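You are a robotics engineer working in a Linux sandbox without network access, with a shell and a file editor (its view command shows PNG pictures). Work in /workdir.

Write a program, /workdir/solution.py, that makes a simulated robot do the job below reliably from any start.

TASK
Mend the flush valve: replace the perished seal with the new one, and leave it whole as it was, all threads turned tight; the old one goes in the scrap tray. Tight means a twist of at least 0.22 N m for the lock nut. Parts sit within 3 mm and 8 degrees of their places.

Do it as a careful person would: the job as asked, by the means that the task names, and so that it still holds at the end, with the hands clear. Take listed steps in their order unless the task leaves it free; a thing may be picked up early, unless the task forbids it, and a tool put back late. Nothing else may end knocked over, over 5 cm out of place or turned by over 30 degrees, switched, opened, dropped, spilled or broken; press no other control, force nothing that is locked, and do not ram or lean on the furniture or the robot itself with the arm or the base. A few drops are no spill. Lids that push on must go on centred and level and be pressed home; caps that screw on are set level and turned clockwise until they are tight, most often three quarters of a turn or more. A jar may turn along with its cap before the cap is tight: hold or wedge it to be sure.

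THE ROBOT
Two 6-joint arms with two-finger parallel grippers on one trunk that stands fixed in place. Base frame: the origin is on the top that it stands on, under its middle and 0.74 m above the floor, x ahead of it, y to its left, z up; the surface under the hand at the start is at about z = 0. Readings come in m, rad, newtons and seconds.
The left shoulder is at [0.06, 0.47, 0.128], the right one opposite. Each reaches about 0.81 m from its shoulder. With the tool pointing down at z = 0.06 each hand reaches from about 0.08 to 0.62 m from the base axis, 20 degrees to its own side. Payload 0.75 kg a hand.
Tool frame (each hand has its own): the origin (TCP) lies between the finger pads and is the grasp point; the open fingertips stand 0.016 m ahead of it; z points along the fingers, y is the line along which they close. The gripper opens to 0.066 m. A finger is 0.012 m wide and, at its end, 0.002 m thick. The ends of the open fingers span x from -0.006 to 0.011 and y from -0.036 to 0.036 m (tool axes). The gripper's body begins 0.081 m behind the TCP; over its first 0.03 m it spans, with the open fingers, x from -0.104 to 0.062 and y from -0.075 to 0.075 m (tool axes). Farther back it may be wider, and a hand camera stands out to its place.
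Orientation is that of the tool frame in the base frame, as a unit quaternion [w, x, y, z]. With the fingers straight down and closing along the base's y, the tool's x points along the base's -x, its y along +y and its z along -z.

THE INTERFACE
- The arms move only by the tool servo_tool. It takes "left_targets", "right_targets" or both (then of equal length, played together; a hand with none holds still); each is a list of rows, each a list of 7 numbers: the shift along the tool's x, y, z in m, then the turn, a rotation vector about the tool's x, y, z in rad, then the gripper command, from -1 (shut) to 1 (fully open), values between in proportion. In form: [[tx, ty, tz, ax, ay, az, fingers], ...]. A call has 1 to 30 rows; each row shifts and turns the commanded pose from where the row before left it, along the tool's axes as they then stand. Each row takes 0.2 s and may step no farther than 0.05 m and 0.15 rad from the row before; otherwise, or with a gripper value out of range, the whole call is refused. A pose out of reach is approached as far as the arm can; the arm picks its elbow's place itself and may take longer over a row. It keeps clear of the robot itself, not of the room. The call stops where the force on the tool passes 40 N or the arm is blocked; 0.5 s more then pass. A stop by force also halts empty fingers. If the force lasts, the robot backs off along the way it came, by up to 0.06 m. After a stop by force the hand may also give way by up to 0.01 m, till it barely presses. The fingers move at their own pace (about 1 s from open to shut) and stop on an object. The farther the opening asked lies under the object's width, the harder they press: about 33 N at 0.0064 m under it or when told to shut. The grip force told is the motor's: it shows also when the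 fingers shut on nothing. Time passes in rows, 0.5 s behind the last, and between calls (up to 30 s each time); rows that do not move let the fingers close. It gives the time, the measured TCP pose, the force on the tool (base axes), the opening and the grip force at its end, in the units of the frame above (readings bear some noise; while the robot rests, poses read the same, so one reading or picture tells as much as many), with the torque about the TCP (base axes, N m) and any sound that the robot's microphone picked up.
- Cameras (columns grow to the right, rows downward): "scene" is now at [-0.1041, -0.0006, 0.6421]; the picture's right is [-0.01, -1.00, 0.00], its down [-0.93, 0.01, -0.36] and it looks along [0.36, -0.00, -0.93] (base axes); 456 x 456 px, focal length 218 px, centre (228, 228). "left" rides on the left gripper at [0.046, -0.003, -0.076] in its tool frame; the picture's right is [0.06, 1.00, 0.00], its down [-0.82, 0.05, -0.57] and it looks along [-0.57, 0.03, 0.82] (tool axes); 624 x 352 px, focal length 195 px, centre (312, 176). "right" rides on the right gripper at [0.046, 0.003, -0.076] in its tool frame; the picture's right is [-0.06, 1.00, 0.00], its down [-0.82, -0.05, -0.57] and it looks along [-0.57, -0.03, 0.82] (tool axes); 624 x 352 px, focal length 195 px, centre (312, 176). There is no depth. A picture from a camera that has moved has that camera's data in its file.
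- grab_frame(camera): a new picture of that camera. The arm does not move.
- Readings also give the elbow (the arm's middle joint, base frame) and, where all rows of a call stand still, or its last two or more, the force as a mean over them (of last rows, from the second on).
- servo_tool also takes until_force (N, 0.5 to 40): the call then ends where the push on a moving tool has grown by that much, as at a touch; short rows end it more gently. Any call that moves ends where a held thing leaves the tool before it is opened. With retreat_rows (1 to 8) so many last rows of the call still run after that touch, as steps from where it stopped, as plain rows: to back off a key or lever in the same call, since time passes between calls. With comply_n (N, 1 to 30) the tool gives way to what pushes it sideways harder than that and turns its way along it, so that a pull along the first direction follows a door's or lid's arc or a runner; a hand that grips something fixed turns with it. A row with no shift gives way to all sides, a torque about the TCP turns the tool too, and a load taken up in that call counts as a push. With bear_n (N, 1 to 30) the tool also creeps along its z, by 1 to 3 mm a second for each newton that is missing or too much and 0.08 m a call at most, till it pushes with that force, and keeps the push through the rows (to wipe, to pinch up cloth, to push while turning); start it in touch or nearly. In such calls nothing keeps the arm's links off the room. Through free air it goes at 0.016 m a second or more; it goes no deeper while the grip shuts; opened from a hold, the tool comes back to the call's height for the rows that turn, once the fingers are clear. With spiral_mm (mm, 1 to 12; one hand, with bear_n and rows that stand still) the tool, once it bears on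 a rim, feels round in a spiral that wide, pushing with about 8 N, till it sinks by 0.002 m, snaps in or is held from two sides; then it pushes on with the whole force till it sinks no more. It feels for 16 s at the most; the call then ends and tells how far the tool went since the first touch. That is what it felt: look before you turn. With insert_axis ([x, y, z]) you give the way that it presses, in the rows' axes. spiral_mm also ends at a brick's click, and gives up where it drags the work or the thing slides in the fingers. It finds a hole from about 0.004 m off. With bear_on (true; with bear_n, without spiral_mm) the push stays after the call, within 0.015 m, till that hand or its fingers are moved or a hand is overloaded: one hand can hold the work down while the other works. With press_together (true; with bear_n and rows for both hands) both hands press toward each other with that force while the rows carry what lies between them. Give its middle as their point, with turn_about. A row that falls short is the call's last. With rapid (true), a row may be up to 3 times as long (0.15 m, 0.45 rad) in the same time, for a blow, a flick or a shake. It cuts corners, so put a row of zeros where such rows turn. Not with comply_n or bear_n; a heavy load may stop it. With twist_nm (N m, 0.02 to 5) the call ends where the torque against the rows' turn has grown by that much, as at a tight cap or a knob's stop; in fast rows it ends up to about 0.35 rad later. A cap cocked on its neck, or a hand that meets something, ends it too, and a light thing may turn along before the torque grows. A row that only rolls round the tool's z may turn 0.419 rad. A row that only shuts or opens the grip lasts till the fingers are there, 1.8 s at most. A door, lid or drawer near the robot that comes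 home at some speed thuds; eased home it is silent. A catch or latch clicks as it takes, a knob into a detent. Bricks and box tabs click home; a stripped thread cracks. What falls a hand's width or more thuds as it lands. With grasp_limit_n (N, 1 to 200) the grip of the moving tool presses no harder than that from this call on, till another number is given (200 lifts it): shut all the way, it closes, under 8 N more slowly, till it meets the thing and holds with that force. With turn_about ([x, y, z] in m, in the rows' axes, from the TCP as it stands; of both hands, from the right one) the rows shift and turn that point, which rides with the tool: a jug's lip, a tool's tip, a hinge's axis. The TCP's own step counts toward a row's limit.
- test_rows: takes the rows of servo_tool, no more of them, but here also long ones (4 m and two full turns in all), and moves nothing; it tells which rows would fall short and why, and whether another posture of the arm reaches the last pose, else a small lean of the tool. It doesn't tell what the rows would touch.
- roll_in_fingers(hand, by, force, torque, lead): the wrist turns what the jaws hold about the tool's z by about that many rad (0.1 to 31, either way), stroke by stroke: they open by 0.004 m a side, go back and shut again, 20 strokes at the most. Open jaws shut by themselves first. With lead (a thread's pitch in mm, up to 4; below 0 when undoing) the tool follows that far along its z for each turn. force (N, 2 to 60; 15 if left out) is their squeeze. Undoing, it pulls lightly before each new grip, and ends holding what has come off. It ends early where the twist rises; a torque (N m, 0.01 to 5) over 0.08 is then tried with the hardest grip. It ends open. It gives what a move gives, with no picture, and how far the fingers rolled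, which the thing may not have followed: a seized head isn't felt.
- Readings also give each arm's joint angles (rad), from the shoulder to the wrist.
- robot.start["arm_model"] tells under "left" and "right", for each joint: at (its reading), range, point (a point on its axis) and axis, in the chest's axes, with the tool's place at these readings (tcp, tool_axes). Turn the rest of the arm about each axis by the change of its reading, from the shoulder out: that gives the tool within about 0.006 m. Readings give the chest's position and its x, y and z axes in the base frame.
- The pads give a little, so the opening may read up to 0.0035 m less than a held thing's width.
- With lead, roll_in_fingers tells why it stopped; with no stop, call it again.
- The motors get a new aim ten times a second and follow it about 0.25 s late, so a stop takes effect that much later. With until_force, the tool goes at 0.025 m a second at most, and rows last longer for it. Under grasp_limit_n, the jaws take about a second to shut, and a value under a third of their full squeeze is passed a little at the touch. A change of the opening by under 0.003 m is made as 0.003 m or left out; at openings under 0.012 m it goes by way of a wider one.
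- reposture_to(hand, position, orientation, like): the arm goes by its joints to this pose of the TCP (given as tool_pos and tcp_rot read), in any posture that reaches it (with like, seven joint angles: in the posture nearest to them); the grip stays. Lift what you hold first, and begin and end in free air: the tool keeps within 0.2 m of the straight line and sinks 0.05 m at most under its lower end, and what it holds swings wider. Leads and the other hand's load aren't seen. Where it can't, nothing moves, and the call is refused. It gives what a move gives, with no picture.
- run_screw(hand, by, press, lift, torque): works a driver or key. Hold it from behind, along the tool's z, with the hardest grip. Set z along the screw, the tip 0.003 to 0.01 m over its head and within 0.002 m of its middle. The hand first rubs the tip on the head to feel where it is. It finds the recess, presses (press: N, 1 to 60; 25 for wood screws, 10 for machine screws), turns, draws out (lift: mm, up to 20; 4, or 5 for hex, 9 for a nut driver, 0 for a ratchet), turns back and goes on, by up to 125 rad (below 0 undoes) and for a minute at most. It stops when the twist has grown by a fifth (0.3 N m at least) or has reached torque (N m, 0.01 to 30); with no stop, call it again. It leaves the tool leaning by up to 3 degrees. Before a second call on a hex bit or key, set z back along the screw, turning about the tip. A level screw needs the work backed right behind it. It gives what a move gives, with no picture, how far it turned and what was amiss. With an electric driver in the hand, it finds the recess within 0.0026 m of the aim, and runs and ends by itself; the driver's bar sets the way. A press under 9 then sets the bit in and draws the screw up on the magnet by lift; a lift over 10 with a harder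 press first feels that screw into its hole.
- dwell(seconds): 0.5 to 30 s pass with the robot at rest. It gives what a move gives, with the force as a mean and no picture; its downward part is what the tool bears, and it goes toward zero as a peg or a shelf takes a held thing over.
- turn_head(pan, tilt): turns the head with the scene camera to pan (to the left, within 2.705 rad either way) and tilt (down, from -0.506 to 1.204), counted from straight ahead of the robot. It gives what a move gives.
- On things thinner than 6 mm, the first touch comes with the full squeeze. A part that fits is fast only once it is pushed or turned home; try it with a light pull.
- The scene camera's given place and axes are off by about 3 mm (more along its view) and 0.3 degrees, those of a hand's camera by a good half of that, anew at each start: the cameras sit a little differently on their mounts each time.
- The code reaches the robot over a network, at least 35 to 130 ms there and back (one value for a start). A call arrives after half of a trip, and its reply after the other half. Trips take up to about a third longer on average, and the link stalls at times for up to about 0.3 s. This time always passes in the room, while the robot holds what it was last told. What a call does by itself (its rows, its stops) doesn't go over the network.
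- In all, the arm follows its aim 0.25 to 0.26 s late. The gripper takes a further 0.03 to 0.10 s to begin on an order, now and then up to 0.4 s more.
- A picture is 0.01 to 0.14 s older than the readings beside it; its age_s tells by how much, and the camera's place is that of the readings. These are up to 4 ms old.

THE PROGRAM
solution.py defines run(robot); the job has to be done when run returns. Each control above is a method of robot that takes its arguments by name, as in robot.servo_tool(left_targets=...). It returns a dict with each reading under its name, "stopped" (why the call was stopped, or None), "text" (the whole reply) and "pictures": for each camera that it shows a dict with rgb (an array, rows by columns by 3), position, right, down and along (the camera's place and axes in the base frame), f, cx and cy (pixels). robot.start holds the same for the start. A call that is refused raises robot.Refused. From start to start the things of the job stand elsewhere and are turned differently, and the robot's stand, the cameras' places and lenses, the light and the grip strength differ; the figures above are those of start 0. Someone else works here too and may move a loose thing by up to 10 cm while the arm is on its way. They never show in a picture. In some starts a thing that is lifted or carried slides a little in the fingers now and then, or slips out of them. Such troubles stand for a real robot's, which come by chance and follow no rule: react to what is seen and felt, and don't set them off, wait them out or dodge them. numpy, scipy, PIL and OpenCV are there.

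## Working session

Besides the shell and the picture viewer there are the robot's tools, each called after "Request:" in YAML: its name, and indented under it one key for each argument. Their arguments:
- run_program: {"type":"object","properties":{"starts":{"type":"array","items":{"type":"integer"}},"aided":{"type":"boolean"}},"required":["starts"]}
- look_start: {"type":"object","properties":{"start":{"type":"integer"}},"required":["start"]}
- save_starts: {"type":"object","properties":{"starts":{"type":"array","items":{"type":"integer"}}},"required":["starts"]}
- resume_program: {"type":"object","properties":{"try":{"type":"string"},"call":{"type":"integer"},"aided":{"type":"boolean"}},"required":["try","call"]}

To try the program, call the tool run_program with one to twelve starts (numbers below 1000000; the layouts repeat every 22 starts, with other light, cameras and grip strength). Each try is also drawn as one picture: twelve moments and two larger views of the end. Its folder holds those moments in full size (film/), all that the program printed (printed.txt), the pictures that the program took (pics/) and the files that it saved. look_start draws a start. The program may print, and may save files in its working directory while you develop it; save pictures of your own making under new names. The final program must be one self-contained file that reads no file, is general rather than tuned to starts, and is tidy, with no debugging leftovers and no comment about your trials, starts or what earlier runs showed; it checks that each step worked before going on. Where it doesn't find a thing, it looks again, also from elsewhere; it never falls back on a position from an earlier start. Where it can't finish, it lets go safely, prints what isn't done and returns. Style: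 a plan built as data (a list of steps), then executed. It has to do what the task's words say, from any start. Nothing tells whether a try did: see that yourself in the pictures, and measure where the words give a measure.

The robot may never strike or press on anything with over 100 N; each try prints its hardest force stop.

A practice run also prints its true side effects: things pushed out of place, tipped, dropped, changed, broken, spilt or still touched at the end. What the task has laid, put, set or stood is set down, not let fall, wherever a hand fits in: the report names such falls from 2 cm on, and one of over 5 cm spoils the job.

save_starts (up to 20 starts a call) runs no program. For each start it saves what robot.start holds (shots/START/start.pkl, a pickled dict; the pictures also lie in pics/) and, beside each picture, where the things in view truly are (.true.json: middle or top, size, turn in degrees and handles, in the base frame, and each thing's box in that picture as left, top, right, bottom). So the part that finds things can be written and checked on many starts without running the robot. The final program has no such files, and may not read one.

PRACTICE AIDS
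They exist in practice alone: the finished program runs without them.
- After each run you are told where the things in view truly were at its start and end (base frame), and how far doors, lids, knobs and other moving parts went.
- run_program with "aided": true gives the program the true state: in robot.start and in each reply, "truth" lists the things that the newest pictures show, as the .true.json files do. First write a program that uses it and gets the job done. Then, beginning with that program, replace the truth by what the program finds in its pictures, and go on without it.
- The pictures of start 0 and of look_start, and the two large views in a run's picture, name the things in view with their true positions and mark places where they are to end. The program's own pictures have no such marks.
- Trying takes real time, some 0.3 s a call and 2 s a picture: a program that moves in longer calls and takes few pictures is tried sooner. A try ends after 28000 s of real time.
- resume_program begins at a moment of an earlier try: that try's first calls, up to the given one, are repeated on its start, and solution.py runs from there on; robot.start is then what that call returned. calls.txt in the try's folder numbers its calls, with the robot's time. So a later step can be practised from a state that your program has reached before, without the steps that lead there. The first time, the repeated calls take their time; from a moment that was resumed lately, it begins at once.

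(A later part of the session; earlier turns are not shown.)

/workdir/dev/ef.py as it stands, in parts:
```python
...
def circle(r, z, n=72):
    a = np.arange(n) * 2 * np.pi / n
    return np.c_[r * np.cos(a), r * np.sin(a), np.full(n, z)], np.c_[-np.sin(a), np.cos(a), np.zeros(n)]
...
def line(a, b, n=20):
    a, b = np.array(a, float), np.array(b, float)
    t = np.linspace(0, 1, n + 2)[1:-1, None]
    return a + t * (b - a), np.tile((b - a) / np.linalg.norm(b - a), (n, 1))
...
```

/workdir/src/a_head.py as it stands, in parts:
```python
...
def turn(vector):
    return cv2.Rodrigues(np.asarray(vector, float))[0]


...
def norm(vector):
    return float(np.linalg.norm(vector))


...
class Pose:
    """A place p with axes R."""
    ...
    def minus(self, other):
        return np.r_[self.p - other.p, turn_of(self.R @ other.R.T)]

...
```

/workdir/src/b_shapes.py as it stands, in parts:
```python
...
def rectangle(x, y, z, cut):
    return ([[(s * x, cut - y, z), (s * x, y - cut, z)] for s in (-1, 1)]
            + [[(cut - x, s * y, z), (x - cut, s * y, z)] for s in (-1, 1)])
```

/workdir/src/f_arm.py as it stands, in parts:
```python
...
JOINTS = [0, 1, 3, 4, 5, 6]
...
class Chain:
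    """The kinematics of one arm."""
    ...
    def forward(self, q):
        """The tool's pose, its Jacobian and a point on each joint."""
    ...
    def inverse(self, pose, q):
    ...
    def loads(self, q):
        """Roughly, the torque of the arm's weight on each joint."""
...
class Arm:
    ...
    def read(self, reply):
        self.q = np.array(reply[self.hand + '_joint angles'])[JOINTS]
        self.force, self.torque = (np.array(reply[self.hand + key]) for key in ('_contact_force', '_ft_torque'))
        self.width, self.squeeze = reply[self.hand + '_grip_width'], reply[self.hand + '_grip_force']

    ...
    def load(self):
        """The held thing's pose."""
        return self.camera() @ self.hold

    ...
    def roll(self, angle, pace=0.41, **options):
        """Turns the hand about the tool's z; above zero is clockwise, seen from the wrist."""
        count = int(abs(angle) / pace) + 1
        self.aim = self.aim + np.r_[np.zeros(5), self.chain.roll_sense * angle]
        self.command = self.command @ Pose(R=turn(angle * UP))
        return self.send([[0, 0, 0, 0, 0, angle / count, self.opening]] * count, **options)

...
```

```bash
cd /workdir; python3 - <<'E'
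import pickle
for run, idx in (('012_start3',[13,15,16]),('012_start20',[141,142]),('012_start12',[256,430])):
    L=pickle.load(open('runs/%s/rec.pkl'%run,'rb'))['log']
    for i in idx:
        n,kw,r=L[i]; print(run,i+1,n,{k:(v if 'targets' not in k else len(v)) for k,v in kw.items()}); print('   ', ' | '.join(l for l in r['text'].split('\n') if not l.startswith(('left','chest','head'))))
E
grep -n "STOPPED\|LENIENT\|SOUND\|TROUBLE\|False" runs/012_start{0,10,7,20}/printed.txt | cut -c1-230; sed -n '/STEP 1 /,/STEP 2 /p' runs/012_start20/printed.txt | grep -v "move \|settle" | cut -c1-150
```

```text
012_start3 14 servo_tool {'right_targets': 5}
    time_s: 15.2 | right_tool_pos: [0.0779, -0.1492, 0.1918] | right_tcp_rot: [-0.035, 0.568, 0.823, -0.006] | right_contact_force: [-1.1, 2.4, 11.2] | right_ft_torque: [-0.17, 0.07, -0.48] | right_grip_width: 0.0302 | right_grip_force: 27.7 | right_joint angles: [1.475, -0.133, 0.0, 1.845, 0.066, 1.405, 2.672] | right_elbow: [0.062, -0.4509, 0.433] | right joints allow a turn about the tool's z of: [0.349, -5.585]
012_start3 16 servo_tool {'right_targets': 1}
    time_s: 16.1 | right_tool_pos: [0.0778, -0.1492, 0.1918] | right_tcp_rot: [-0.034, 0.564, 0.825, -0.005] | right_contact_force: [1.1, 1.6, 1.4] | right_ft_torque: [-0.21, 0.05, 0.19] | right_grip_width: 0.03 | right_grip_force: 26.7 | right_joint angles: [1.475, -0.133, 0.0, 1.845, 0.066, 1.405, 2.663] | right_elbow: [0.062, -0.4509, 0.433] | right joints allow a turn about the tool's z of: [0.349, -5.585]
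012_start3 17 servo_tool {'right_targets': 14}
    time_s: 17.6 | right_tool_pos: [0.0622, -0.1538, 0.1954] | right_tcp_rot: [-0.045, -0.079, 0.996, 0.011] | right_contact_force: [-2.9, -4.6, 0.1] | right_ft_torque: [0.15, 0.0, 0.0] | right_grip_width: 0.0228 | right_grip_force: 1.9 | right_joint angles: [1.506, -0.143, 0.0, 1.845, 0.094, 1.431, 1.333] | right_elbow: [0.0609, -0.4539, 0.4329] | right joints allow a turn about the tool's z of: [1.571, -4.363] | stopped in row 4 (right hand): the held thing left the tool; the commanded pose is now the measured one
012_start20 142 servo_tool {'right_targets': 1}
    time_s: 190.7 | right_tool_pos: [0.1439, -0.102, 0.1461] | right_tcp_rot: [-0.002, -0.639, 0.769, -0.022] | right_contact_force: [-0.4, 2.4, 0.4] | right_mean force: [0.02, 2.42, -0.19] | right_ft_torque: [-0.11, 0.05, 0.02] | right_grip_width: 0.0253 | right_grip_force: 28.7 | right_joint angles: [1.363, 0.113, 0.0, 1.705, -0.033, 1.354, -0.017] | right_elbow: [0.079, -0.3789, 0.419] | right joints allow a turn about the tool's z of: [2.967, -2.967]
012_start20 143 servo_tool {'right_targets': 2}
    time_s: 191.8 | right_tool_pos: [0.1428, -0.1009, 0.1658] | right_tcp_rot: [-0.003, -0.64, 0.768, -0.023] | right_contact_force: [-0.1, -1.4, -2.8] | right_ft_torque: [0.01, -0.04, 0.05] | right_grip_width: 0.0264 | right_grip_force: 0.2 | right_joint angles: [1.367, 0.103, 0.0, 1.651, -0.033, 1.422, -0.017] | right_elbow: [0.0779, -0.382, 0.4198] | right joints allow a turn about the tool's z of: [2.967, -2.967]
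012_start12 257 servo_tool {'right_targets': 8, 'until_force': 15}
    time_s: 338.1 | right_tool_pos: [0.13, -0.1003, 0.2574] | right_tcp_rot: [-0.003, 0.354, 0.935, 0.031] | right_contact_force: [-1.0, -6.0, -4.5] | right_ft_torque: [0.21, -0.03, -0.03] | right_grip_width: 0.0254 | right_grip_force: 27.5 | right_joint angles: [1.388, 0.019, 0.0, 1.452, -0.005, 1.607, 2.11] | right_elbow: [0.0718, -0.4063, 0.4269] | right joints allow a turn about the tool's z of: [0.873, -5.061] | stopped in row 8 (right hand): the force on the tool changed by as much as was asked; the commanded pose now lies on the row's line, as far along as the tool got
012_start12 431 servo_tool {'right_targets': 28, 'twist_nm': 0.15}
    time_s: 565.4 | right_tool_pos: [0.1332, -0.0956, 0.1925] | right_tcp_rot: [0.009, -0.38, 0.925, 0.011] | right_contact_force: [-0.9, 2.9, 4.5] | right_ft_torque: [-0.14, 0.03, -0.41] | right_grip_width: 0.0298 | right_grip_force: 32.3 | right_joint angles: [1.379, 0.061, 0.0, 1.616, -0.003, 1.438, 0.599] | right_elbow: [0.0751, -0.394, 0.4239] | right joints allow a turn about the tool's z of: [2.443, -3.491] | stopped in row 6 (right hand): the torque grew by the amount asked; the commanded pose is now the measured one
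runs/012_start0/printed.txt:16:[10 -1s]   sight stand False ov0.78 sh0.61 su38 n523 moved [0. 0. 0.] [  31.9 -150.6   -0. ] y-99 t0.0 T(35 -150 0 y90 t0)
runs/012_start0/printed.txt:17:[10 -1s] LENIENT check stand
runs/012_start0/printed.txt:154:[149 -1s]   sight stand False ov0.61 sh0.45 su1 n356 moved [0. 0. 0.] [  33.5 -148.3   -0.3] y-103 t0.3 T(35 -150 0 y90 t0)
runs/012_start0/printed.txt:155:[149 -1s] LENIENT check stand
runs/012_start0/printed.txt:162:[155 -1s]   sight stand False ov0.53 sh0.48 su1 n201 moved [0. 0. 0.] [  33.5 -148.3   -0.3] y-103 t0.3 T(35 -150 0 y90 t0)
runs/012_start0/printed.txt:165:[157 -1s]   sight stand False ov0.51 sh0.43 su3 n164 moved [0. 0. 0.] [  33.5 -148.3   -0.3] y-103 t0.3 T(35 -150 0 y90 t0)
runs/012_start0/printed.txt:168:[159 -1s]   sight stand False ov0.44 sh0.37 su1 n131 moved [0. 0. 0.] [  33.5 -148.3   -0.3] y-103 t0.3 T(35 -150 0 y90 t0)
runs/012_start0/printed.txt:171:[161 -1s]   sight stand False ov0.41 sh0.35 su3 n102 moved [0. 0. 0.] [  33.5 -148.3   -0.3] y-103 t0.3 T(35 -150 0 y90 t0)
runs/012_start0/printed.txt:175:[165 221s] STOPPED stopped in row 10 (right hand): the force on the tool passed its limit at 44 N (the readings are from after the stop); the commanded pose is now the measured one
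runs/012_start0/printed.txt:178:[168 -1s]   sight old seal False ov0.50 sh0.32 su1 n105 moved [0. 0. 0.] [301.1   8.8   0. ] y-135 t0.0 T(301 3 25 y58 t14)
runs/012_start0/printed.txt:179:[168 -1s] LENIENT check old seal
runs/012_start0/printed.txt:183:[171 -1s]   sight old seal False ov0.27 sh0.19 su13 n98 moved [0. 0. 0.] [301.1   8.8   0. ] y-135 t0.0 T(309 0 26 y103 t16)
runs/012_start0/printed.txt:184:[171 -1s]   search old seal False  T(309 0 26 y103 t16)
runs/012_start0/printed.txt:186:[173 -1s]   search old seal False  T(316 26 26 y66 t16)
runs/012_start0/printed.txt:187:[175 -1s]   search old seal False  T(316 26 26 y66 t16)
runs/012_start0/printed.txt:188:[177 -1s]   search old seal False  T(316 26 26 y66 t16)
runs/012_start0/printed.txt:191:[179 -1s] TROUBLE the left hand cannot get there
runs/012_start10/printed.txt:212:[204 263s] STOPPED stopped in row 7 (right hand): the force on the tool changed by as much as was asked; the commanded pose now lies on the row's line, as far along as the tool got
runs/012_start10/printed.txt:240:[230 298s] STOPPED stopped in row 8 (right hand): the force on the tool changed by as much as was asked; the commanded pose now lies on the row's line, as far along as the tool got
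runs/012_start10/printed.txt:252:[241 -1s]   gauge tube False ov0.81 sh0.49 su0 n159 z 61.4 -> 61.4 T(136 -151 61 y88 t0)
runs/012_start10/printed.txt:253:[241 -1s] LENIENT gauge tube
runs/012_start10/printed.txt:325:[308 394s] STOPPED stopped in row 6 (right hand): the force on the tool changed by as much as was asked; the commanded pose now lies on the row's line, as far along as the tool got
runs/012_start10/printed.txt:402:[398 520s] STOPPED stopped in row 4 (right hand): the torque grew by the amount asked; the commanded pose is now the measured one
runs/012_start7/printed.txt:239:[233 -1s]   gauge tube False ov0.86 sh0.55 su0 n162 z 61.0 -> 61.0 T(36 -150 61 y24 t0)
runs/012_start7/printed.txt:240:[233 -1s] LENIENT gauge tube
runs/012_start7/printed.txt:267:[260 -1s]   gauge cage False ov0.76 sh0.61 su1 n183 z 35.0 -> 35.0 T(36 -150 34 y27 t0)
runs/012_start7/printed.txt:268:[260 -1s] LENIENT gauge cage
runs/012_start7/printed.txt:383:[385 527s] STOPPED stopped in row 4 (right hand): the torque grew by the amount asked; the commanded pose is now the measured one
runs/012_start20/printed.txt:147:[143 192s] TROUBLE the tube slipped out of the fingers
[3 -1s] STEP 1 unscrew nut real 20 offsets [ 0.  0. 10.  0.  0.  0.] flex [ 0.  0. -2.  0.  8.  0.] mount [0. 0. 0. 0. 0. 0.]
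[5 -1s]   sight stand True ov0.97 sh0.75 su5 n527 moved [ 2.3 -2.6 -4.4] [139.3 -98.7   0. ] y2 t0.0 T(135 -100 0 y90 t0)
[7 -1s]   sight stand True ov0.98 sh0.77 su3 n526 moved [-0.1 -0.3  0.4] [139.4 -98.6   0. ] y2 t0.0 T(135 -100 0 y90 t0)
[9 -1s]   sight stand True ov0.97 sh0.78 su4 n502 moved [-0.4 -0.3  0.1] [139.4 -98.5   0. ] y1 t0.1 T(135 -100 0 y90 t0)
[11 -1s]   sight stand True ov0.96 sh0.72 su2 n482 moved [-0.  -0.1  0.1] [139.5 -98.2   0. ] y1 t0.1 T(135 -100 0 y90 t0)
[11 -1s]   gauge nut True ov0.99 sh0.67 su14 n87 z 173.0 -> 173.5 T(135 -100 173 y90 t0)
[17 22s]   take nut w 0.0309 gf 29.2 F [-1.5 -2.8 -0.9] T [  5. -15.  -4.]
[18 23s]   move* [139.6 -96.8 188.9] miss [-0.1 -0.5  4. ] F [ 0.1 -2.2 12.7] foot 173.5
[19 25s]   roll -0.250 {'pace': 0.06} got -0.230 F [-1.2 -1.1  6.1] T [ -2.  -2. -38.] w 0.0301
[20 -1s]   load nut ov1.00 sh0.70 su2 n68 grip [-3.5  0.1 18.7] [0.4 0. ] [139.4 -98.2 173.6] y14 t0.5 T(135 -100 173 y90 t0)
[20 -1s]   sight stand True ov0.98 sh0.71 su1 n329 moved [-0.  -0.7 -0.1] [139.5 -98.9  -0. ] y1 t0.1 T(135 -100 0 y90 t0)
[22 29s]   roll -5.553 {} got -5.536 F [ 3.6  4.4 -3.4] T [-3. -1. -7.] w 0.0299
[25 -1s]   sight stand True ov0.95 sh0.73 su14 n463 moved [1.6 4.6 0.2] [141.1 -94.4   0.1] y6 t0.1 T(137 -96 0 y95 t0)
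[25 -1s]   gauge nut True ov0.95 sh0.64 su1 n88 z 174.7 -> 174.6 T(137 -96 174 y36 t0)
[31 39s]   take nut w 0.0308 gf 28.8 F [ 0.  -2.5 -0.7] T [10. 15.  3.]
[32 42s]   roll -5.787 {} got -5.770 F [1.1 2.5 5.6] T [  0.  12. -12.] w 0.0308
[35 -1s]   sight stand True ov0.98 sh0.75 su1 n435 moved [ 0.1  0.3 -0.2] [141.2 -94.3   0. ] y7 t0.2 T(137 -96 0 y95 t0)
[35 -1s]   gauge nut True ov0.98 sh0.70 su3 n88 z 175.7 -> 175.6 T(137 -96 175 y7 t0)
[36 48s]   take nut w 0.0306 gf 29.0 F [-0.4 -2.5 -0.7] T [10. 11. -1.]
[37 52s]   roll -5.792 {} got -5.774 F [-1.2 -2.1  1.1] T [  1.  18. -14.] w 0.0304
[40 -1s]   sight stand True ov0.97 sh0.74 su1 n436 moved [ 0.3 -0.2  0.2] [141.5 -94.4   0.1] y6 t0.2 T(137 -96 0 y95 t0)
[40 -1s]   gauge nut True ov1.00 sh0.69 su0 n88 z 176.7 -> 176.8 T(137 -96 176 y-21 t0)
[41 58s]   take nut w 0.0303 gf 32.8 F [ 0.3 -0.1 -0.2] T [-1.  3.  0.]
[42 61s]   roll -5.792 {} got -5.775 F [-1.7 -3.6  0.3] T [ 14.  10. -13.] w 0.0301
[45 -1s]   sight stand True ov0.99 sh0.74 su1 n436 moved [-0.3 -0.3 -0.2] [141.2 -94.8  -0. ] y7 t0.3 T(137 -96 0 y95 t0)
[45 -1s]   gauge nut True ov1.00 sh0.72 su1 n88 z 177.9 -> 177.7 T(137 -96 177 y-49 t0)
[46 68s]   take nut w 0.0299 gf 32.3 F [1.3 3.1 2.9] T [-12.  10.   3.]
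[47 72s]   roll -5.790 {} got -5.779 F [-1.1 -0.4  1.8] T [  3.  24. -10.] w 0.0299
[50 -1s]   sight stand True ov0.98 sh0.75 su0 n438 moved [ 0.3 -0.1  0.1] [141.5 -94.9   0.1] y7 t0.3 T(137 -96 0 y95 t0)
[50 -1s]   gauge nut True ov1.00 sh0.74 su1 n88 z 178.8 -> 178.9 T(137 -96 179 y-77 t0)
[54 80s]   take nut w 0.0301 gf 26.7 F [-0.7 -1.1 -1.1] T [ 7. -5. -2.]
[55 83s]   roll -5.789 {} got -5.771 F [-0.6 -1.7 -0.3] T [ 13.  38. -12.] w 0.0301
[56 84s]   move* [140.8 -95.2 200.3] miss [-0.  -0.  -3.5] F [ -0.3  -4.8 -12.5] foot 179.7
[60 -1s]   sight stand True ov0.97 sh0.72 su0 n431 moved [-0.2  0.2 -0.1] [141.3 -94.7  -0. ] y7 t0.3 T(137 -96 0 y95 t0)
[60 -1s]   gauge nut True ov0.99 sh0.65 su0 n88 z 180.1 -> 180.1 T(137 -96 180 y-106 t0)
[63 93s]   take nut w 0.0299 gf 32.8 F [0.7 3.6 1.8] T [-6. -2.  0.]
[64 96s]   roll -5.780 {} got -5.763 F [0.2 3.5 4.8] T [-4.  6. -9.] w 0.0299
[65 97s]   move* [141.4 -94.4 202.1] miss [-0.4 -0.2 -1.5] F [-0.6 -0.4 -3. ] foot 182.3
[66 98s]   move* [141.  -94.6 203.6] miss [ 0.3 -0.6 -1.8] F [-0.5 -1.  -3.4] foot 183.5
[70 -1s]   sight stand True ov0.99 sh0.74 su1 n433 moved [-0.   0.  -0.1] [141.3 -94.6  -0.1] y7 t0.3 T(137 -96 0 y95 t0)
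[70 -1s]   gauge nut True ov0.99 sh0.68 su1 n88 z 181.2 -> 181.1 T(137 -96 180 y-135 t0)
[72 105s]   take nut w 0.0299 gf 26.6 F [1.5 2.3 4.7] T [-5. 12. -4.]
[73 109s]   roll -5.796 {} got -5.783 F [ 0.  -1.5  3.3] T [-6.  3. -7.] w 0.0299
[74 110s]   move* [142.1 -93.9 201.5] miss [0.  0.2 0.3] F [-1.2 -2.3 -2.8] foot 184.5
[75 110s]   move* [142.2 -93.6 204.8] miss [-0.5 -0.5  0. ] F [-1.4 -2.5 -4.1] foot 187.5
[75 110s] STEP 2 take_off nut real 576 offsets [ -4.4  -1.7   4.9  26.  -26.5  24.5] flex [ 0.  -0.3 -3.1 -0.1  8.8  0. ] mount [-0.  -0.1  0.3 -1.5  
```

View /workdir/runs/012_start0/film.png

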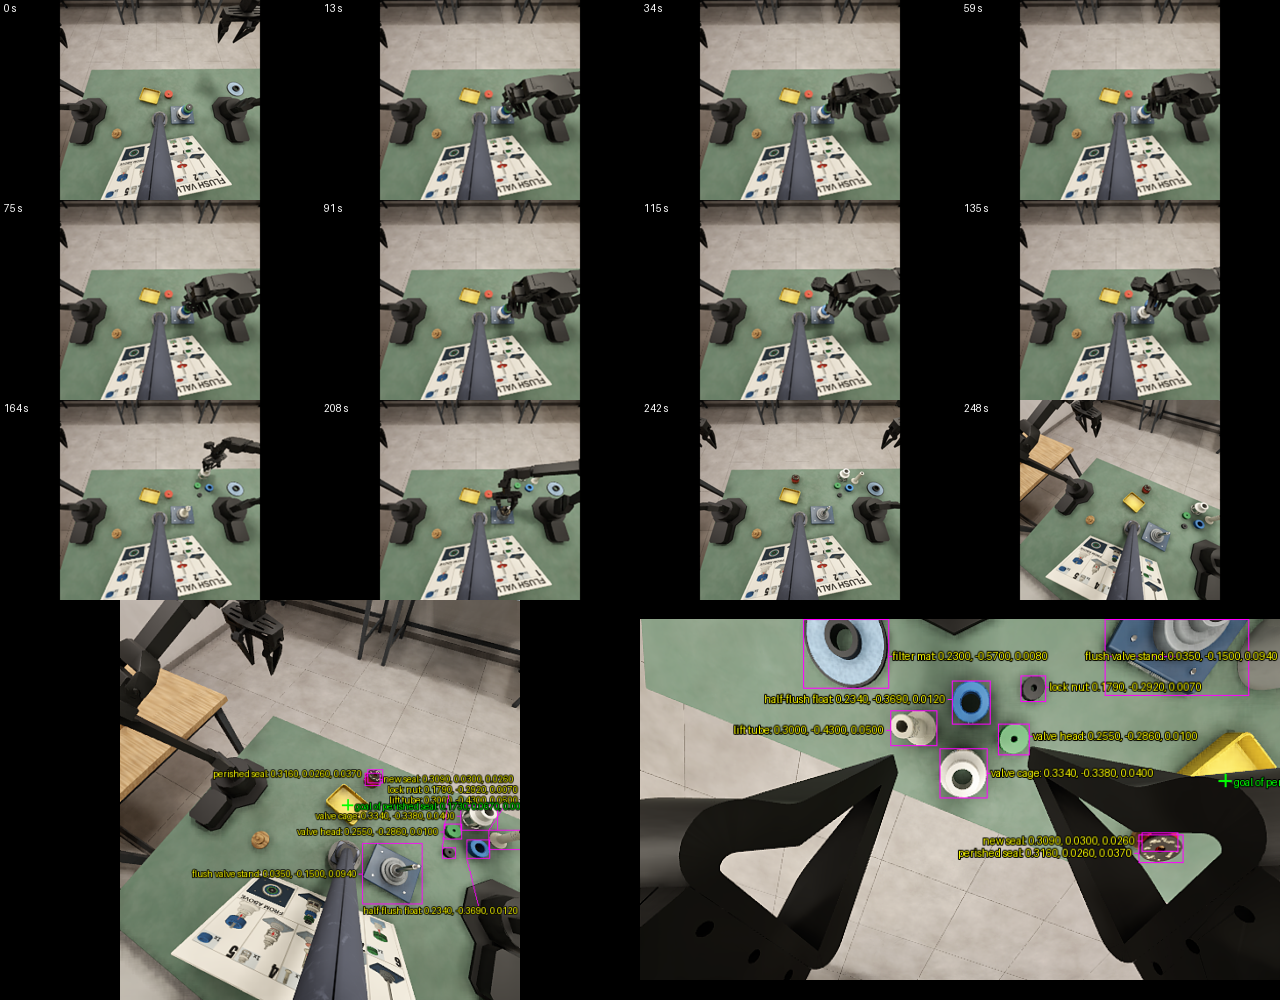

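```bash
cd /workdir; head -22 runs/012_start0/printed.txt | cut -c1-170; python3 - <<'E'
import pickle, numpy as np
L=pickle.load(open('runs/012_start0/rec.pkl','rb'))['log']
for i,(n,kw,r) in enumerate(L):
    if n=='grab_frame' and i>120:
        print(i+1,[ (t['name'],t.get('centre')) for t in r['truth'] if t['name'] in('new seal','seal peg')])
n,kw,r=L[161]; print(np.round(kw['right_targets'],3))
E
ls runs/012_start0/pics | tail -22; head -5 runs/012_start0/calls.txt
```

```text
[0 0s] mount right ov0.99 sh0.99 su3 n210 [ 44.6   1.7 -76.3]
[0 0s] mount left ov0.99 sh0.98 su2 n210 [ 45.5  -3.3 -73.9]
[0 0s] STEP 0 survey table real 0 offsets [ 0.  0. 10.  0.  0.  0.] flex [ 0.  0. -2.  0.  8.  0.] mount [0. 0. 0. 0. 0. 0.]
[1 2s]   move [ 300. -423.  320.] miss [-1.1 -0.2 -1.2] F [5.1 2.4 3.9] 
[2 -1s]   search stand True [  25.1 -140.4    0. ] y-90 t0.0 
[2 -1s]   search new seal True [192.6 -67.5   0. ] y-0 t0.0 T(182 -66 24 y61 t0)
[2 -1s]   search tray True [169.5  68.3   0. ] y74 t0.0 
[2 -1s] STEP 1 unscrew nut real 7 offsets [ 0.  0. 10.  0.  0.  0.] flex [ 0.  0. -2.  0.  8.  0.] mount [0. 0. 0. 0. 0. 0.]
[3 8s]   move [  25.1 -140.4  236. ] miss [-0.8  0.9 -3.3] F [ 1.9 -5.9 -3.2] 
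[4 -1s]   sight stand True ov0.72 sh0.57 su5 n542 moved [ 11.3 -11.9   1.8] [  28.9 -150.8    0. ] y-100 t0.0 T(35 -150 0 y90 t0)
[5 9s]   move [  28.9 -151.   236. ] miss [-0.1  0.1 -1.2] F [-1.8  7.6  1.8] 
[6 -1s]   sight stand True ov0.66 sh0.52 su3 n551 moved [ 0.3  0.6 -0.1] [  31.1 -150.8    0. ] y-99 t0.0 T(35 -150 0 y90 t0)
[7 10s]   move [  31.1 -150.9  216. ] miss [-0.4 -0.7  0.2] F [-0.5  0.6  2.9] 
[8 -1s]   sight stand True ov0.67 sh0.51 su3 n544 moved [ 0.4  0.3 -0.2] [  31.9 -150.6   -0. ] y-99 t0.0 T(35 -150 0 y90 t0)
[9 11s]   move [  31.8 -150.8  191. ] miss [ 0.2  0.2 -0.3] F [-0.2  0.6  2.8] 
[10 -1s]   sight stand False ov0.78 sh0.61 su38 n523 moved [0. 0. 0.] [  31.9 -150.6   -0. ] y-99 t0.0 T(35 -150 0 y90 t0)
[10 -1s] LENIENT check stand
[10 -1s]   settle 0 calls [ 0.2  0.2 -0.3] -> [ 0.2  0.2 -0.3] lean [-6.  -3.4  5.5]
[12 -1s]   sight stand True ov0.78 sh0.58 su21 n514 moved [ 1.3 -0.1 -1. ] [  34.2 -150.3   -0.1] y-101 t0.2 T(35 -150 0 y90 t0)
[12 -1s]   gauge nut True ov0.88 sh0.60 su32 n88 z 173.0 -> 172.1 T(35 -150 173 y90 t0)
[12 -1s]   settle 0 calls [-0.  -0.1 -0.5] -> [-0.  -0.1 -0.5] lean [-2.5 -9.8  0. ]
[13 15s]   take nut w 0.0303 gf 27.1 F [-0.1  3.2  3.3] T [-33.  27.  10.]
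123 [('new seal', [0.182, -0.066, 0.026]), ('seal peg', [0.182, -0.066, 0.018])]
125 [('new seal', [0.182, -0.066, 0.026]), ('seal peg', [0.182, -0.066, 0.018])]
127 [('new seal', [0.182, -0.066, 0.026]), ('seal peg', [0.182, -0.066, 0.018])]
129 [('new seal', [0.182, -0.066, 0.026]), ('seal peg', [0.182, -0.066, 0.018])]
134 [('new seal', [0.182, -0.066, 0.026]), ('seal peg', [0.182, -0.066, 0.018])]
139 [('new seal', [0.182, -0.066, 0.026]), ('seal peg', [0.182, -0.066, 0.018])]
141 [('new seal', [0.182, -0.066, 0.026]), ('seal peg', [0.182, -0.066, 0.018])]
143 [('new seal', [0.182, -0.066, 0.026]), ('seal peg', [0.182, -0.066, 0.018])]
145 [('new seal', [0.182, -0.066, 0.026]), ('seal peg', [0.182, -0.066, 0.018])]
147 [('new seal', [0.182, -0.066, 0.026]), ('seal peg', [0.182, -0.066, 0.018])]
149 [('new seal', [0.182, -0.066, 0.026]), ('seal peg', [0.182, -0.066, 0.018])]
155 [('new seal', [0.182, -0.066, 0.026]), ('seal peg', [0.182, -0.066, 0.018])]
157 [('new seal', [0.182, -0.066, 0.026]), ('seal peg', [0.182, -0.066, 0.018])]
159 [('new seal', [0.182, -0.066, 0.026]), ('seal peg', [0.182, -0.066, 0.018])]
161 [('new seal', [0.182, -0.066, 0.026]), ('seal peg', [0.182, -0.066, 0.018])]
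163 [('new seal', [0.294, 0.002, 0.027]), ('seal peg', [0.294, 0.002, 0.018])]
168 [('new seal', [0.296, 0.004, 0.026]), ('seal peg', [0.296, 0.004, 0.018])]
171 [('new seal', [0.3, -0.002, 0.026]), ('seal peg', [0.3, -0.002, 0.018])]
173 [('new seal', [0.309, 0.03, 0.026])]
175 [('new seal', [0.309, 0.03, 0.026])]
177 [('new seal', [0.309, 0.03, 0.026])]
179 [('new seal', [0.309, 0.03, 0.026])]
[[ 0.004 -0.    -0.005  0.001 -0.002  0.     0.455]
 [-0.022  0.01  -0.012 -0.007 -0.003  0.054  0.455]
 [-0.015  0.01  -0.014 -0.029 -0.002  0.031  0.455]
 [-0.028  0.013 -0.    -0.036 -0.005  0.021  0.455]
 [-0.022  0.003  0.012 -0.003  0.006  0.026  0.455]
 [-0.02   0.007  0.008 -0.015 -0.001  0.016  0.455]
 [-0.02   0.007  0.008 -0.015 -0.001  0.016  0.455]
 [-0.019  0.008  0.008 -0.017  0.002  0.016  0.455]
 [-0.019  0.012  0.004 -0.027 -0.008  0.005  0.455]
 [-0.02   0.007  0.009 -0.015 -0.001  0.016  0.455]
 [-0.019  0.008  0.007 -0.015 -0.001  0.016  0.455]
 [-0.019  0.008  0.008 -0.015 -0.001  0.016  0.455]
 [-0.012  0.014 -0.012 -0.023  0.001  0.042  0.455]
 [-0.013  0.016 -0.011 -0.028 -0.003  0.032  0.455]
 [-0.012  0.017 -0.011 -0.028 -0.003  0.032  0.455]
 [-0.015  0.017 -0.006 -0.028 -0.003  0.032  0.455]
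 [-0.011  0.018 -0.01  -0.028 -0.004  0.032  0.455]
 [-0.01   0.018 -0.009 -0.028 -0.004  0.032  0.455]
 [-0.006 -0.003  0.009  0.006  0.002  0.001  0.455]]
182_right.json
182_right.png
185_right.json
185_right.png
187_right.json
187_right.png
189_right.json
189_right.png
191_right.json
191_right.png
197_right.json
197_right.png
201_left.json
201_left.png
203_scene.json
203_scene.png
205_scene.json
205_scene.png
207_scene.json
207_scene.png
209_right.json
209_right.png
1 2.3 s servo_tool
2 2.4 s grab_frame
3 7.6 s servo_tool
4 7.7 s grab_frame
5 9.2 s servo_tool
```

```bash
cd /workdir; export OMP_NUM_THREADS=1 OPENBLAS_NUM_THREADS=1; cat > dev/jd.py <<'E'
# joint data from recorded runs
import pickle, sys
for f in ('a_head', 'b_shapes', 'b_sizes', 'c_fit', 'f_arm'): exec(open('/workdir/src/%s.py' % f).read())
np.set_printoptions(precision=2, suppress=True, linewidth=220)
def jdata(run, hand='right'):
    d = pickle.load(open('/workdir/runs/%s/rec.pkl' % run, 'rb')); st = d['start']; ch = Chain(st, hand)
    q = np.array(st[hand + '_joint angles'])[JOINTS]; cmd = ch.forward(q)[0]; aim = q; out = []; epoch = 0
    for i, (n, kw, r) in enumerate(d['log']):
        if n != 'servo_tool' or hand + '_targets' not in kw: continue
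        aims = [aim]
        for row in kw[hand + '_targets']:
            cmd = cmd @ Pose(row[:3], turn(row[3:6])); aim = ch.inverse(cmd, aim); aims.append(aim)
        q1 = np.array(r[hand + '_joint angles'])[JOINTS]; tool, J, _ = ch.forward(q1)
        if r['stopped']: cmd = tool; aim = q1; epoch += 1
        F, T = np.array(r[hand + '_contact_force']), np.array(r[hand + '_ft_torque'])
        rd = Pose(r[hand + '_tool_pos'], Rotation.from_quat(np.roll(r[hand + '_tcp_rot'], -1)).as_matrix())
        out.append(dict(call=i + 1, q0=q, q=q1, aims=np.array(aims), aim=aim, tau=-J.T @ np.r_[F, T], F=F, T=T, stopped=r['stopped'], epoch=epoch, gf=r[hand + '_grip_force'], J=J, tool=tool, loads=ch.loads(q1), fk=rd.minus(tool), t=r['time_s']))
        q = q1
    return ch, out
E
cat > /tmp/a1.py <<'E'
exec(open('/workdir/dev/jd.py').read())
import matplotlib; matplotlib.use('Agg'); import matplotlib.pyplot as plt
fig,ax=plt.subplots(3,6,figsize=(20,10))
for k,run in enumerate(['012_start12','012_start7','012_start10']):
    ch,D=jdata(run)
    print(run,'fk diff',np.std([d['fk'] for d in D],0)*1e3, np.mean([d['fk'] for d in D],0)*1e3)
    X=[];Y=[]
    for a,b in zip(D[:-1],D[1:]):
        if a['epoch']==b['epoch'] and norm(b['q']-a['q'])<0.15:
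            X.append(b['tau']-a['tau']); Y.append((b['aim']-b['q'])-(a['aim']-a['q']))
    X,Y=np.array(X),np.array(Y)
    for j in range(6):
        s=(X[:,j]@Y[:,j])/(X[:,j]@X[:,j]); print(j,'Kp %.1f'%(1/s),'resid %.2f'%(np.std(Y[:,j]-s*X[:,j])*1e3), 'of %.2f'%(np.std(Y[:,j])*1e3))
        ax[k,j].plot(X[:,j],Y[:,j]*1e3,'.')
plt.tight_layout(); plt.savefig('/tmp/a.png',dpi=70)
E
python3 /tmp/a1.py
```

```text
Traceback (most recent call last):
  File "/tmp/a1.py", line 2, in <module>
    import matplotlib; matplotlib.use('Agg'); import matplotlib.pyplot as plt
    ^^^^^^^^^^^^^^^^^
ModuleNotFoundError: No module named 'matplotlib'
```

```bash
cd /workdir; export OMP_NUM_THREADS=1 OPENBLAS_NUM_THREADS=1; cat >> dev/jd.py <<'E'
def scatter(panels, cols, path='/tmp/a.png', size=(330, 260)):
    W, H = size; im = np.full((H * ((len(panels) + cols - 1) // cols), W * cols, 3), 255, np.uint8)
    for k, (title, x, y, *lim) in enumerate(panels):
        x, y = np.array(x), np.array(y); ox, oy = (k % cols) * W, (k // cols) * H
        lx, ly = lim if lim else (abs(x).max() * 1.05, abs(y).max() * 1.05)
        cv2.rectangle(im, (ox, oy), (ox + W - 1, oy + H - 1), (0, 0, 0)); cv2.line(im, (ox + W // 2, oy), (ox + W // 2, oy + H), (200, 200, 200)); cv2.line(im, (ox, oy + H // 2), (ox + W, oy + H // 2), (200, 200, 200))
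        for a, b in zip(x, y):
            if abs(a) < lx and abs(b) < ly: cv2.circle(im, (int(ox + W / 2 * (1 + a / lx)), int(oy + H / 2 * (1 - b / ly))), 1, (200, 0, 0), -1)
        cv2.putText(im, '%s x+-%.3g y+-%.3g' % (title, lx, ly), (ox + 4, oy + 14), cv2.FONT_HERSHEY_SIMPLEX, .42, (0, 0, 200), 1)
    cv2.imwrite(path, im)
E
cat > /tmp/a1.py <<'E'
exec(open('/workdir/dev/jd.py').read())
P=[]
for k,run in enumerate(['012_start12','012_start7','012_start10']):
    ch,D=jdata(run)
    print(run,'fk diff',np.std([d['fk'] for d in D],0)*1e3, np.mean([d['fk'] for d in D],0)*1e3)
    X=[];Y=[]
    for a,b in zip(D[:-1],D[1:]):
        if a['epoch']==b['epoch'] and norm(b['q']-a['q'])<0.15:
            X.append(b['tau']-a['tau']); Y.append((b['aim']-b['q'])-(a['aim']-a['q']))
    X,Y=np.array(X),np.array(Y)
    for j in range(6):
        s=(X[:,j]@Y[:,j])/(X[:,j]@X[:,j]); print(j,'Kp %.1f'%(1/s),'resid %.2f'%(np.std(Y[:,j]-s*X[:,j])*1e3), 'of %.2f'%(np.std(Y[:,j])*1e3))
        P.append(('j%d'%j,X[:,j],Y[:,j]*1e3))
scatter(P,6,size=(260,240))
E
python3 /tmp/a1.py
```

```text
012_start12 fk diff [0.27 0.22 0.31 1.15 0.96 1.12] [-0.1   0.04 -0.06 -0.15  0.04 -0.06]
0 Kp 506.1 resid 4.20 of 4.38
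1 Kp 419.7 resid 8.92 of 9.50
2 Kp 326.4 resid 6.70 of 9.46
3 Kp 2065.9 resid 3.02 of 3.02
4 Kp 4236.3 resid 5.75 of 5.76
5 Kp 23.7 resid 5.58 of 6.70
012_start7 fk diff [0.23 0.22 0.29 1.23 0.99 1.19] [ 0.02 -0.09  0.    0.17  0.01  0.25]
0 Kp 329.5 resid 3.69 of 3.85
1 Kp 292.9 resid 6.32 of 7.60
2 Kp 275.2 resid 5.05 of 7.73
3 Kp 1426.0 resid 2.64 of 2.65
4 Kp 2997.0 resid 4.74 of 4.74
5 Kp 22.0 resid 5.85 of 7.49
012_start10 fk diff [0.27 0.23 0.28 1.22 1.07 1.16] [-0.11  0.11  0.01 -0.01  0.04  0.18]
0 Kp 708.0 resid 4.55 of 4.60
1 Kp 334.2 resid 7.77 of 8.65
2 Kp 261.7 resid 4.56 of 8.38
3 Kp 1435.4 resid 2.77 of 2.77
4 Kp 3138.1 resid 5.85 of 5.86
5 Kp 24.8 resid 5.80 of 7.28
```

View /tmp/a.png

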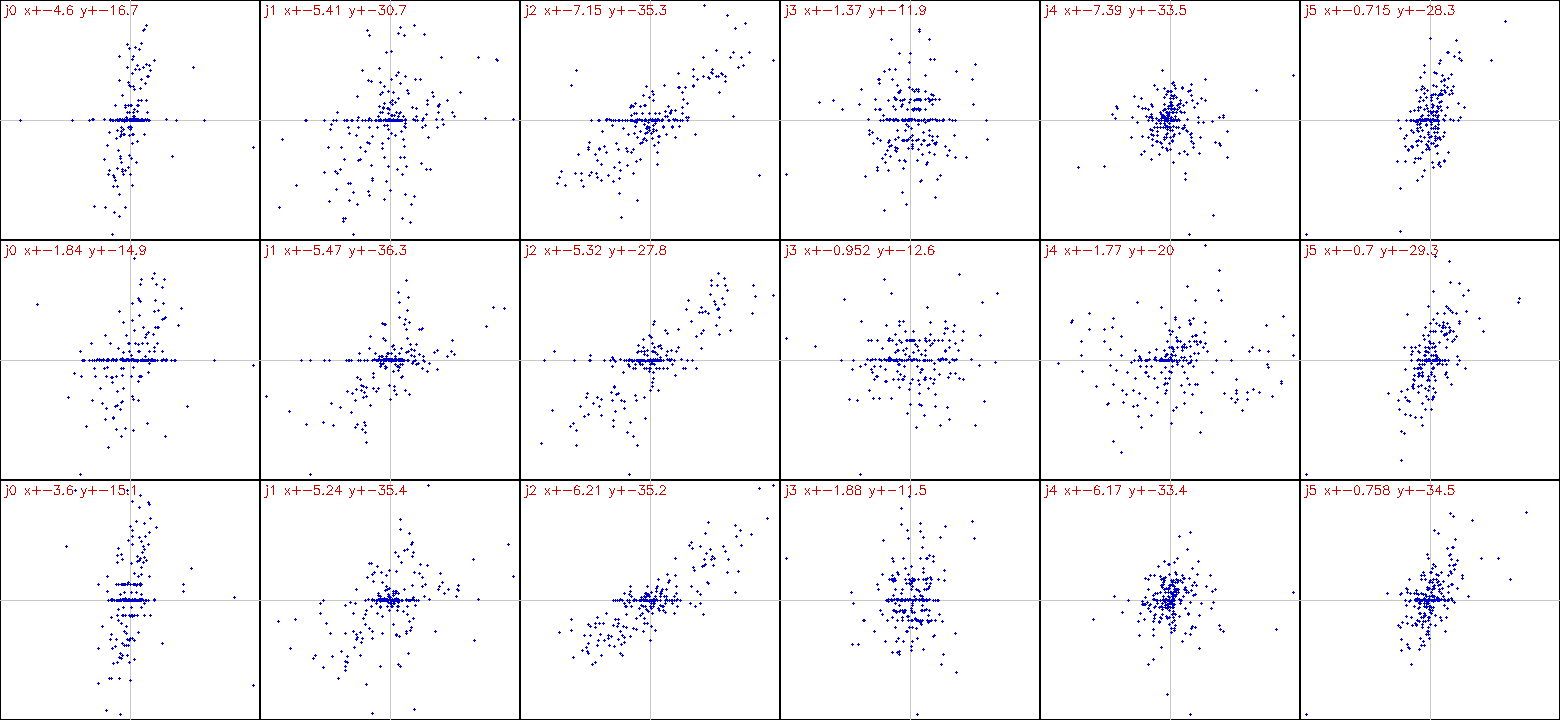

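```bash
cd /workdir; ls; ls src dev runs; wc -l src/*.py
```

```text
alltruth.txt
dev
pics
runs
shots
solution.py
src
start0
dev:
arm2.py
build.py
e1.py
e2.py
e3.py
e4.py
e5.py
e6.py
ef.py
fingers.npy
fingers.py
h.py
jd.py
kin.py
lenient.py
lib0.py
lib1.py
mock.py
mont.py

runs:
003_start0
004_start1
005_start0
005_start10
005_start12
006_start0
007_start0
008_start0
009_start0
009_start10
009_start12
009_start3
010_start0
010_start12
010_start3
011_start0
011_start12
012_start0
012_start10
012_start12
012_start20
012_start3
012_start7

src:
a_head.py
b_shapes.py
b_sizes.py
c_fit.py
d_find.py
e_belief.py
f_arm.py
g_bench.py
h_job.py
z_dev.py
  112 src/a_head.py
   44 src/b_shapes.py
   43 src/b_sizes.py
  168 src/c_fit.py
   46 src/d_find.py
   43 src/e_belief.py
  313 src/f_arm.py
  114 src/g_bench.py
  435 src/h_job.py
   86 src/z_dev.py
 1404 total
```

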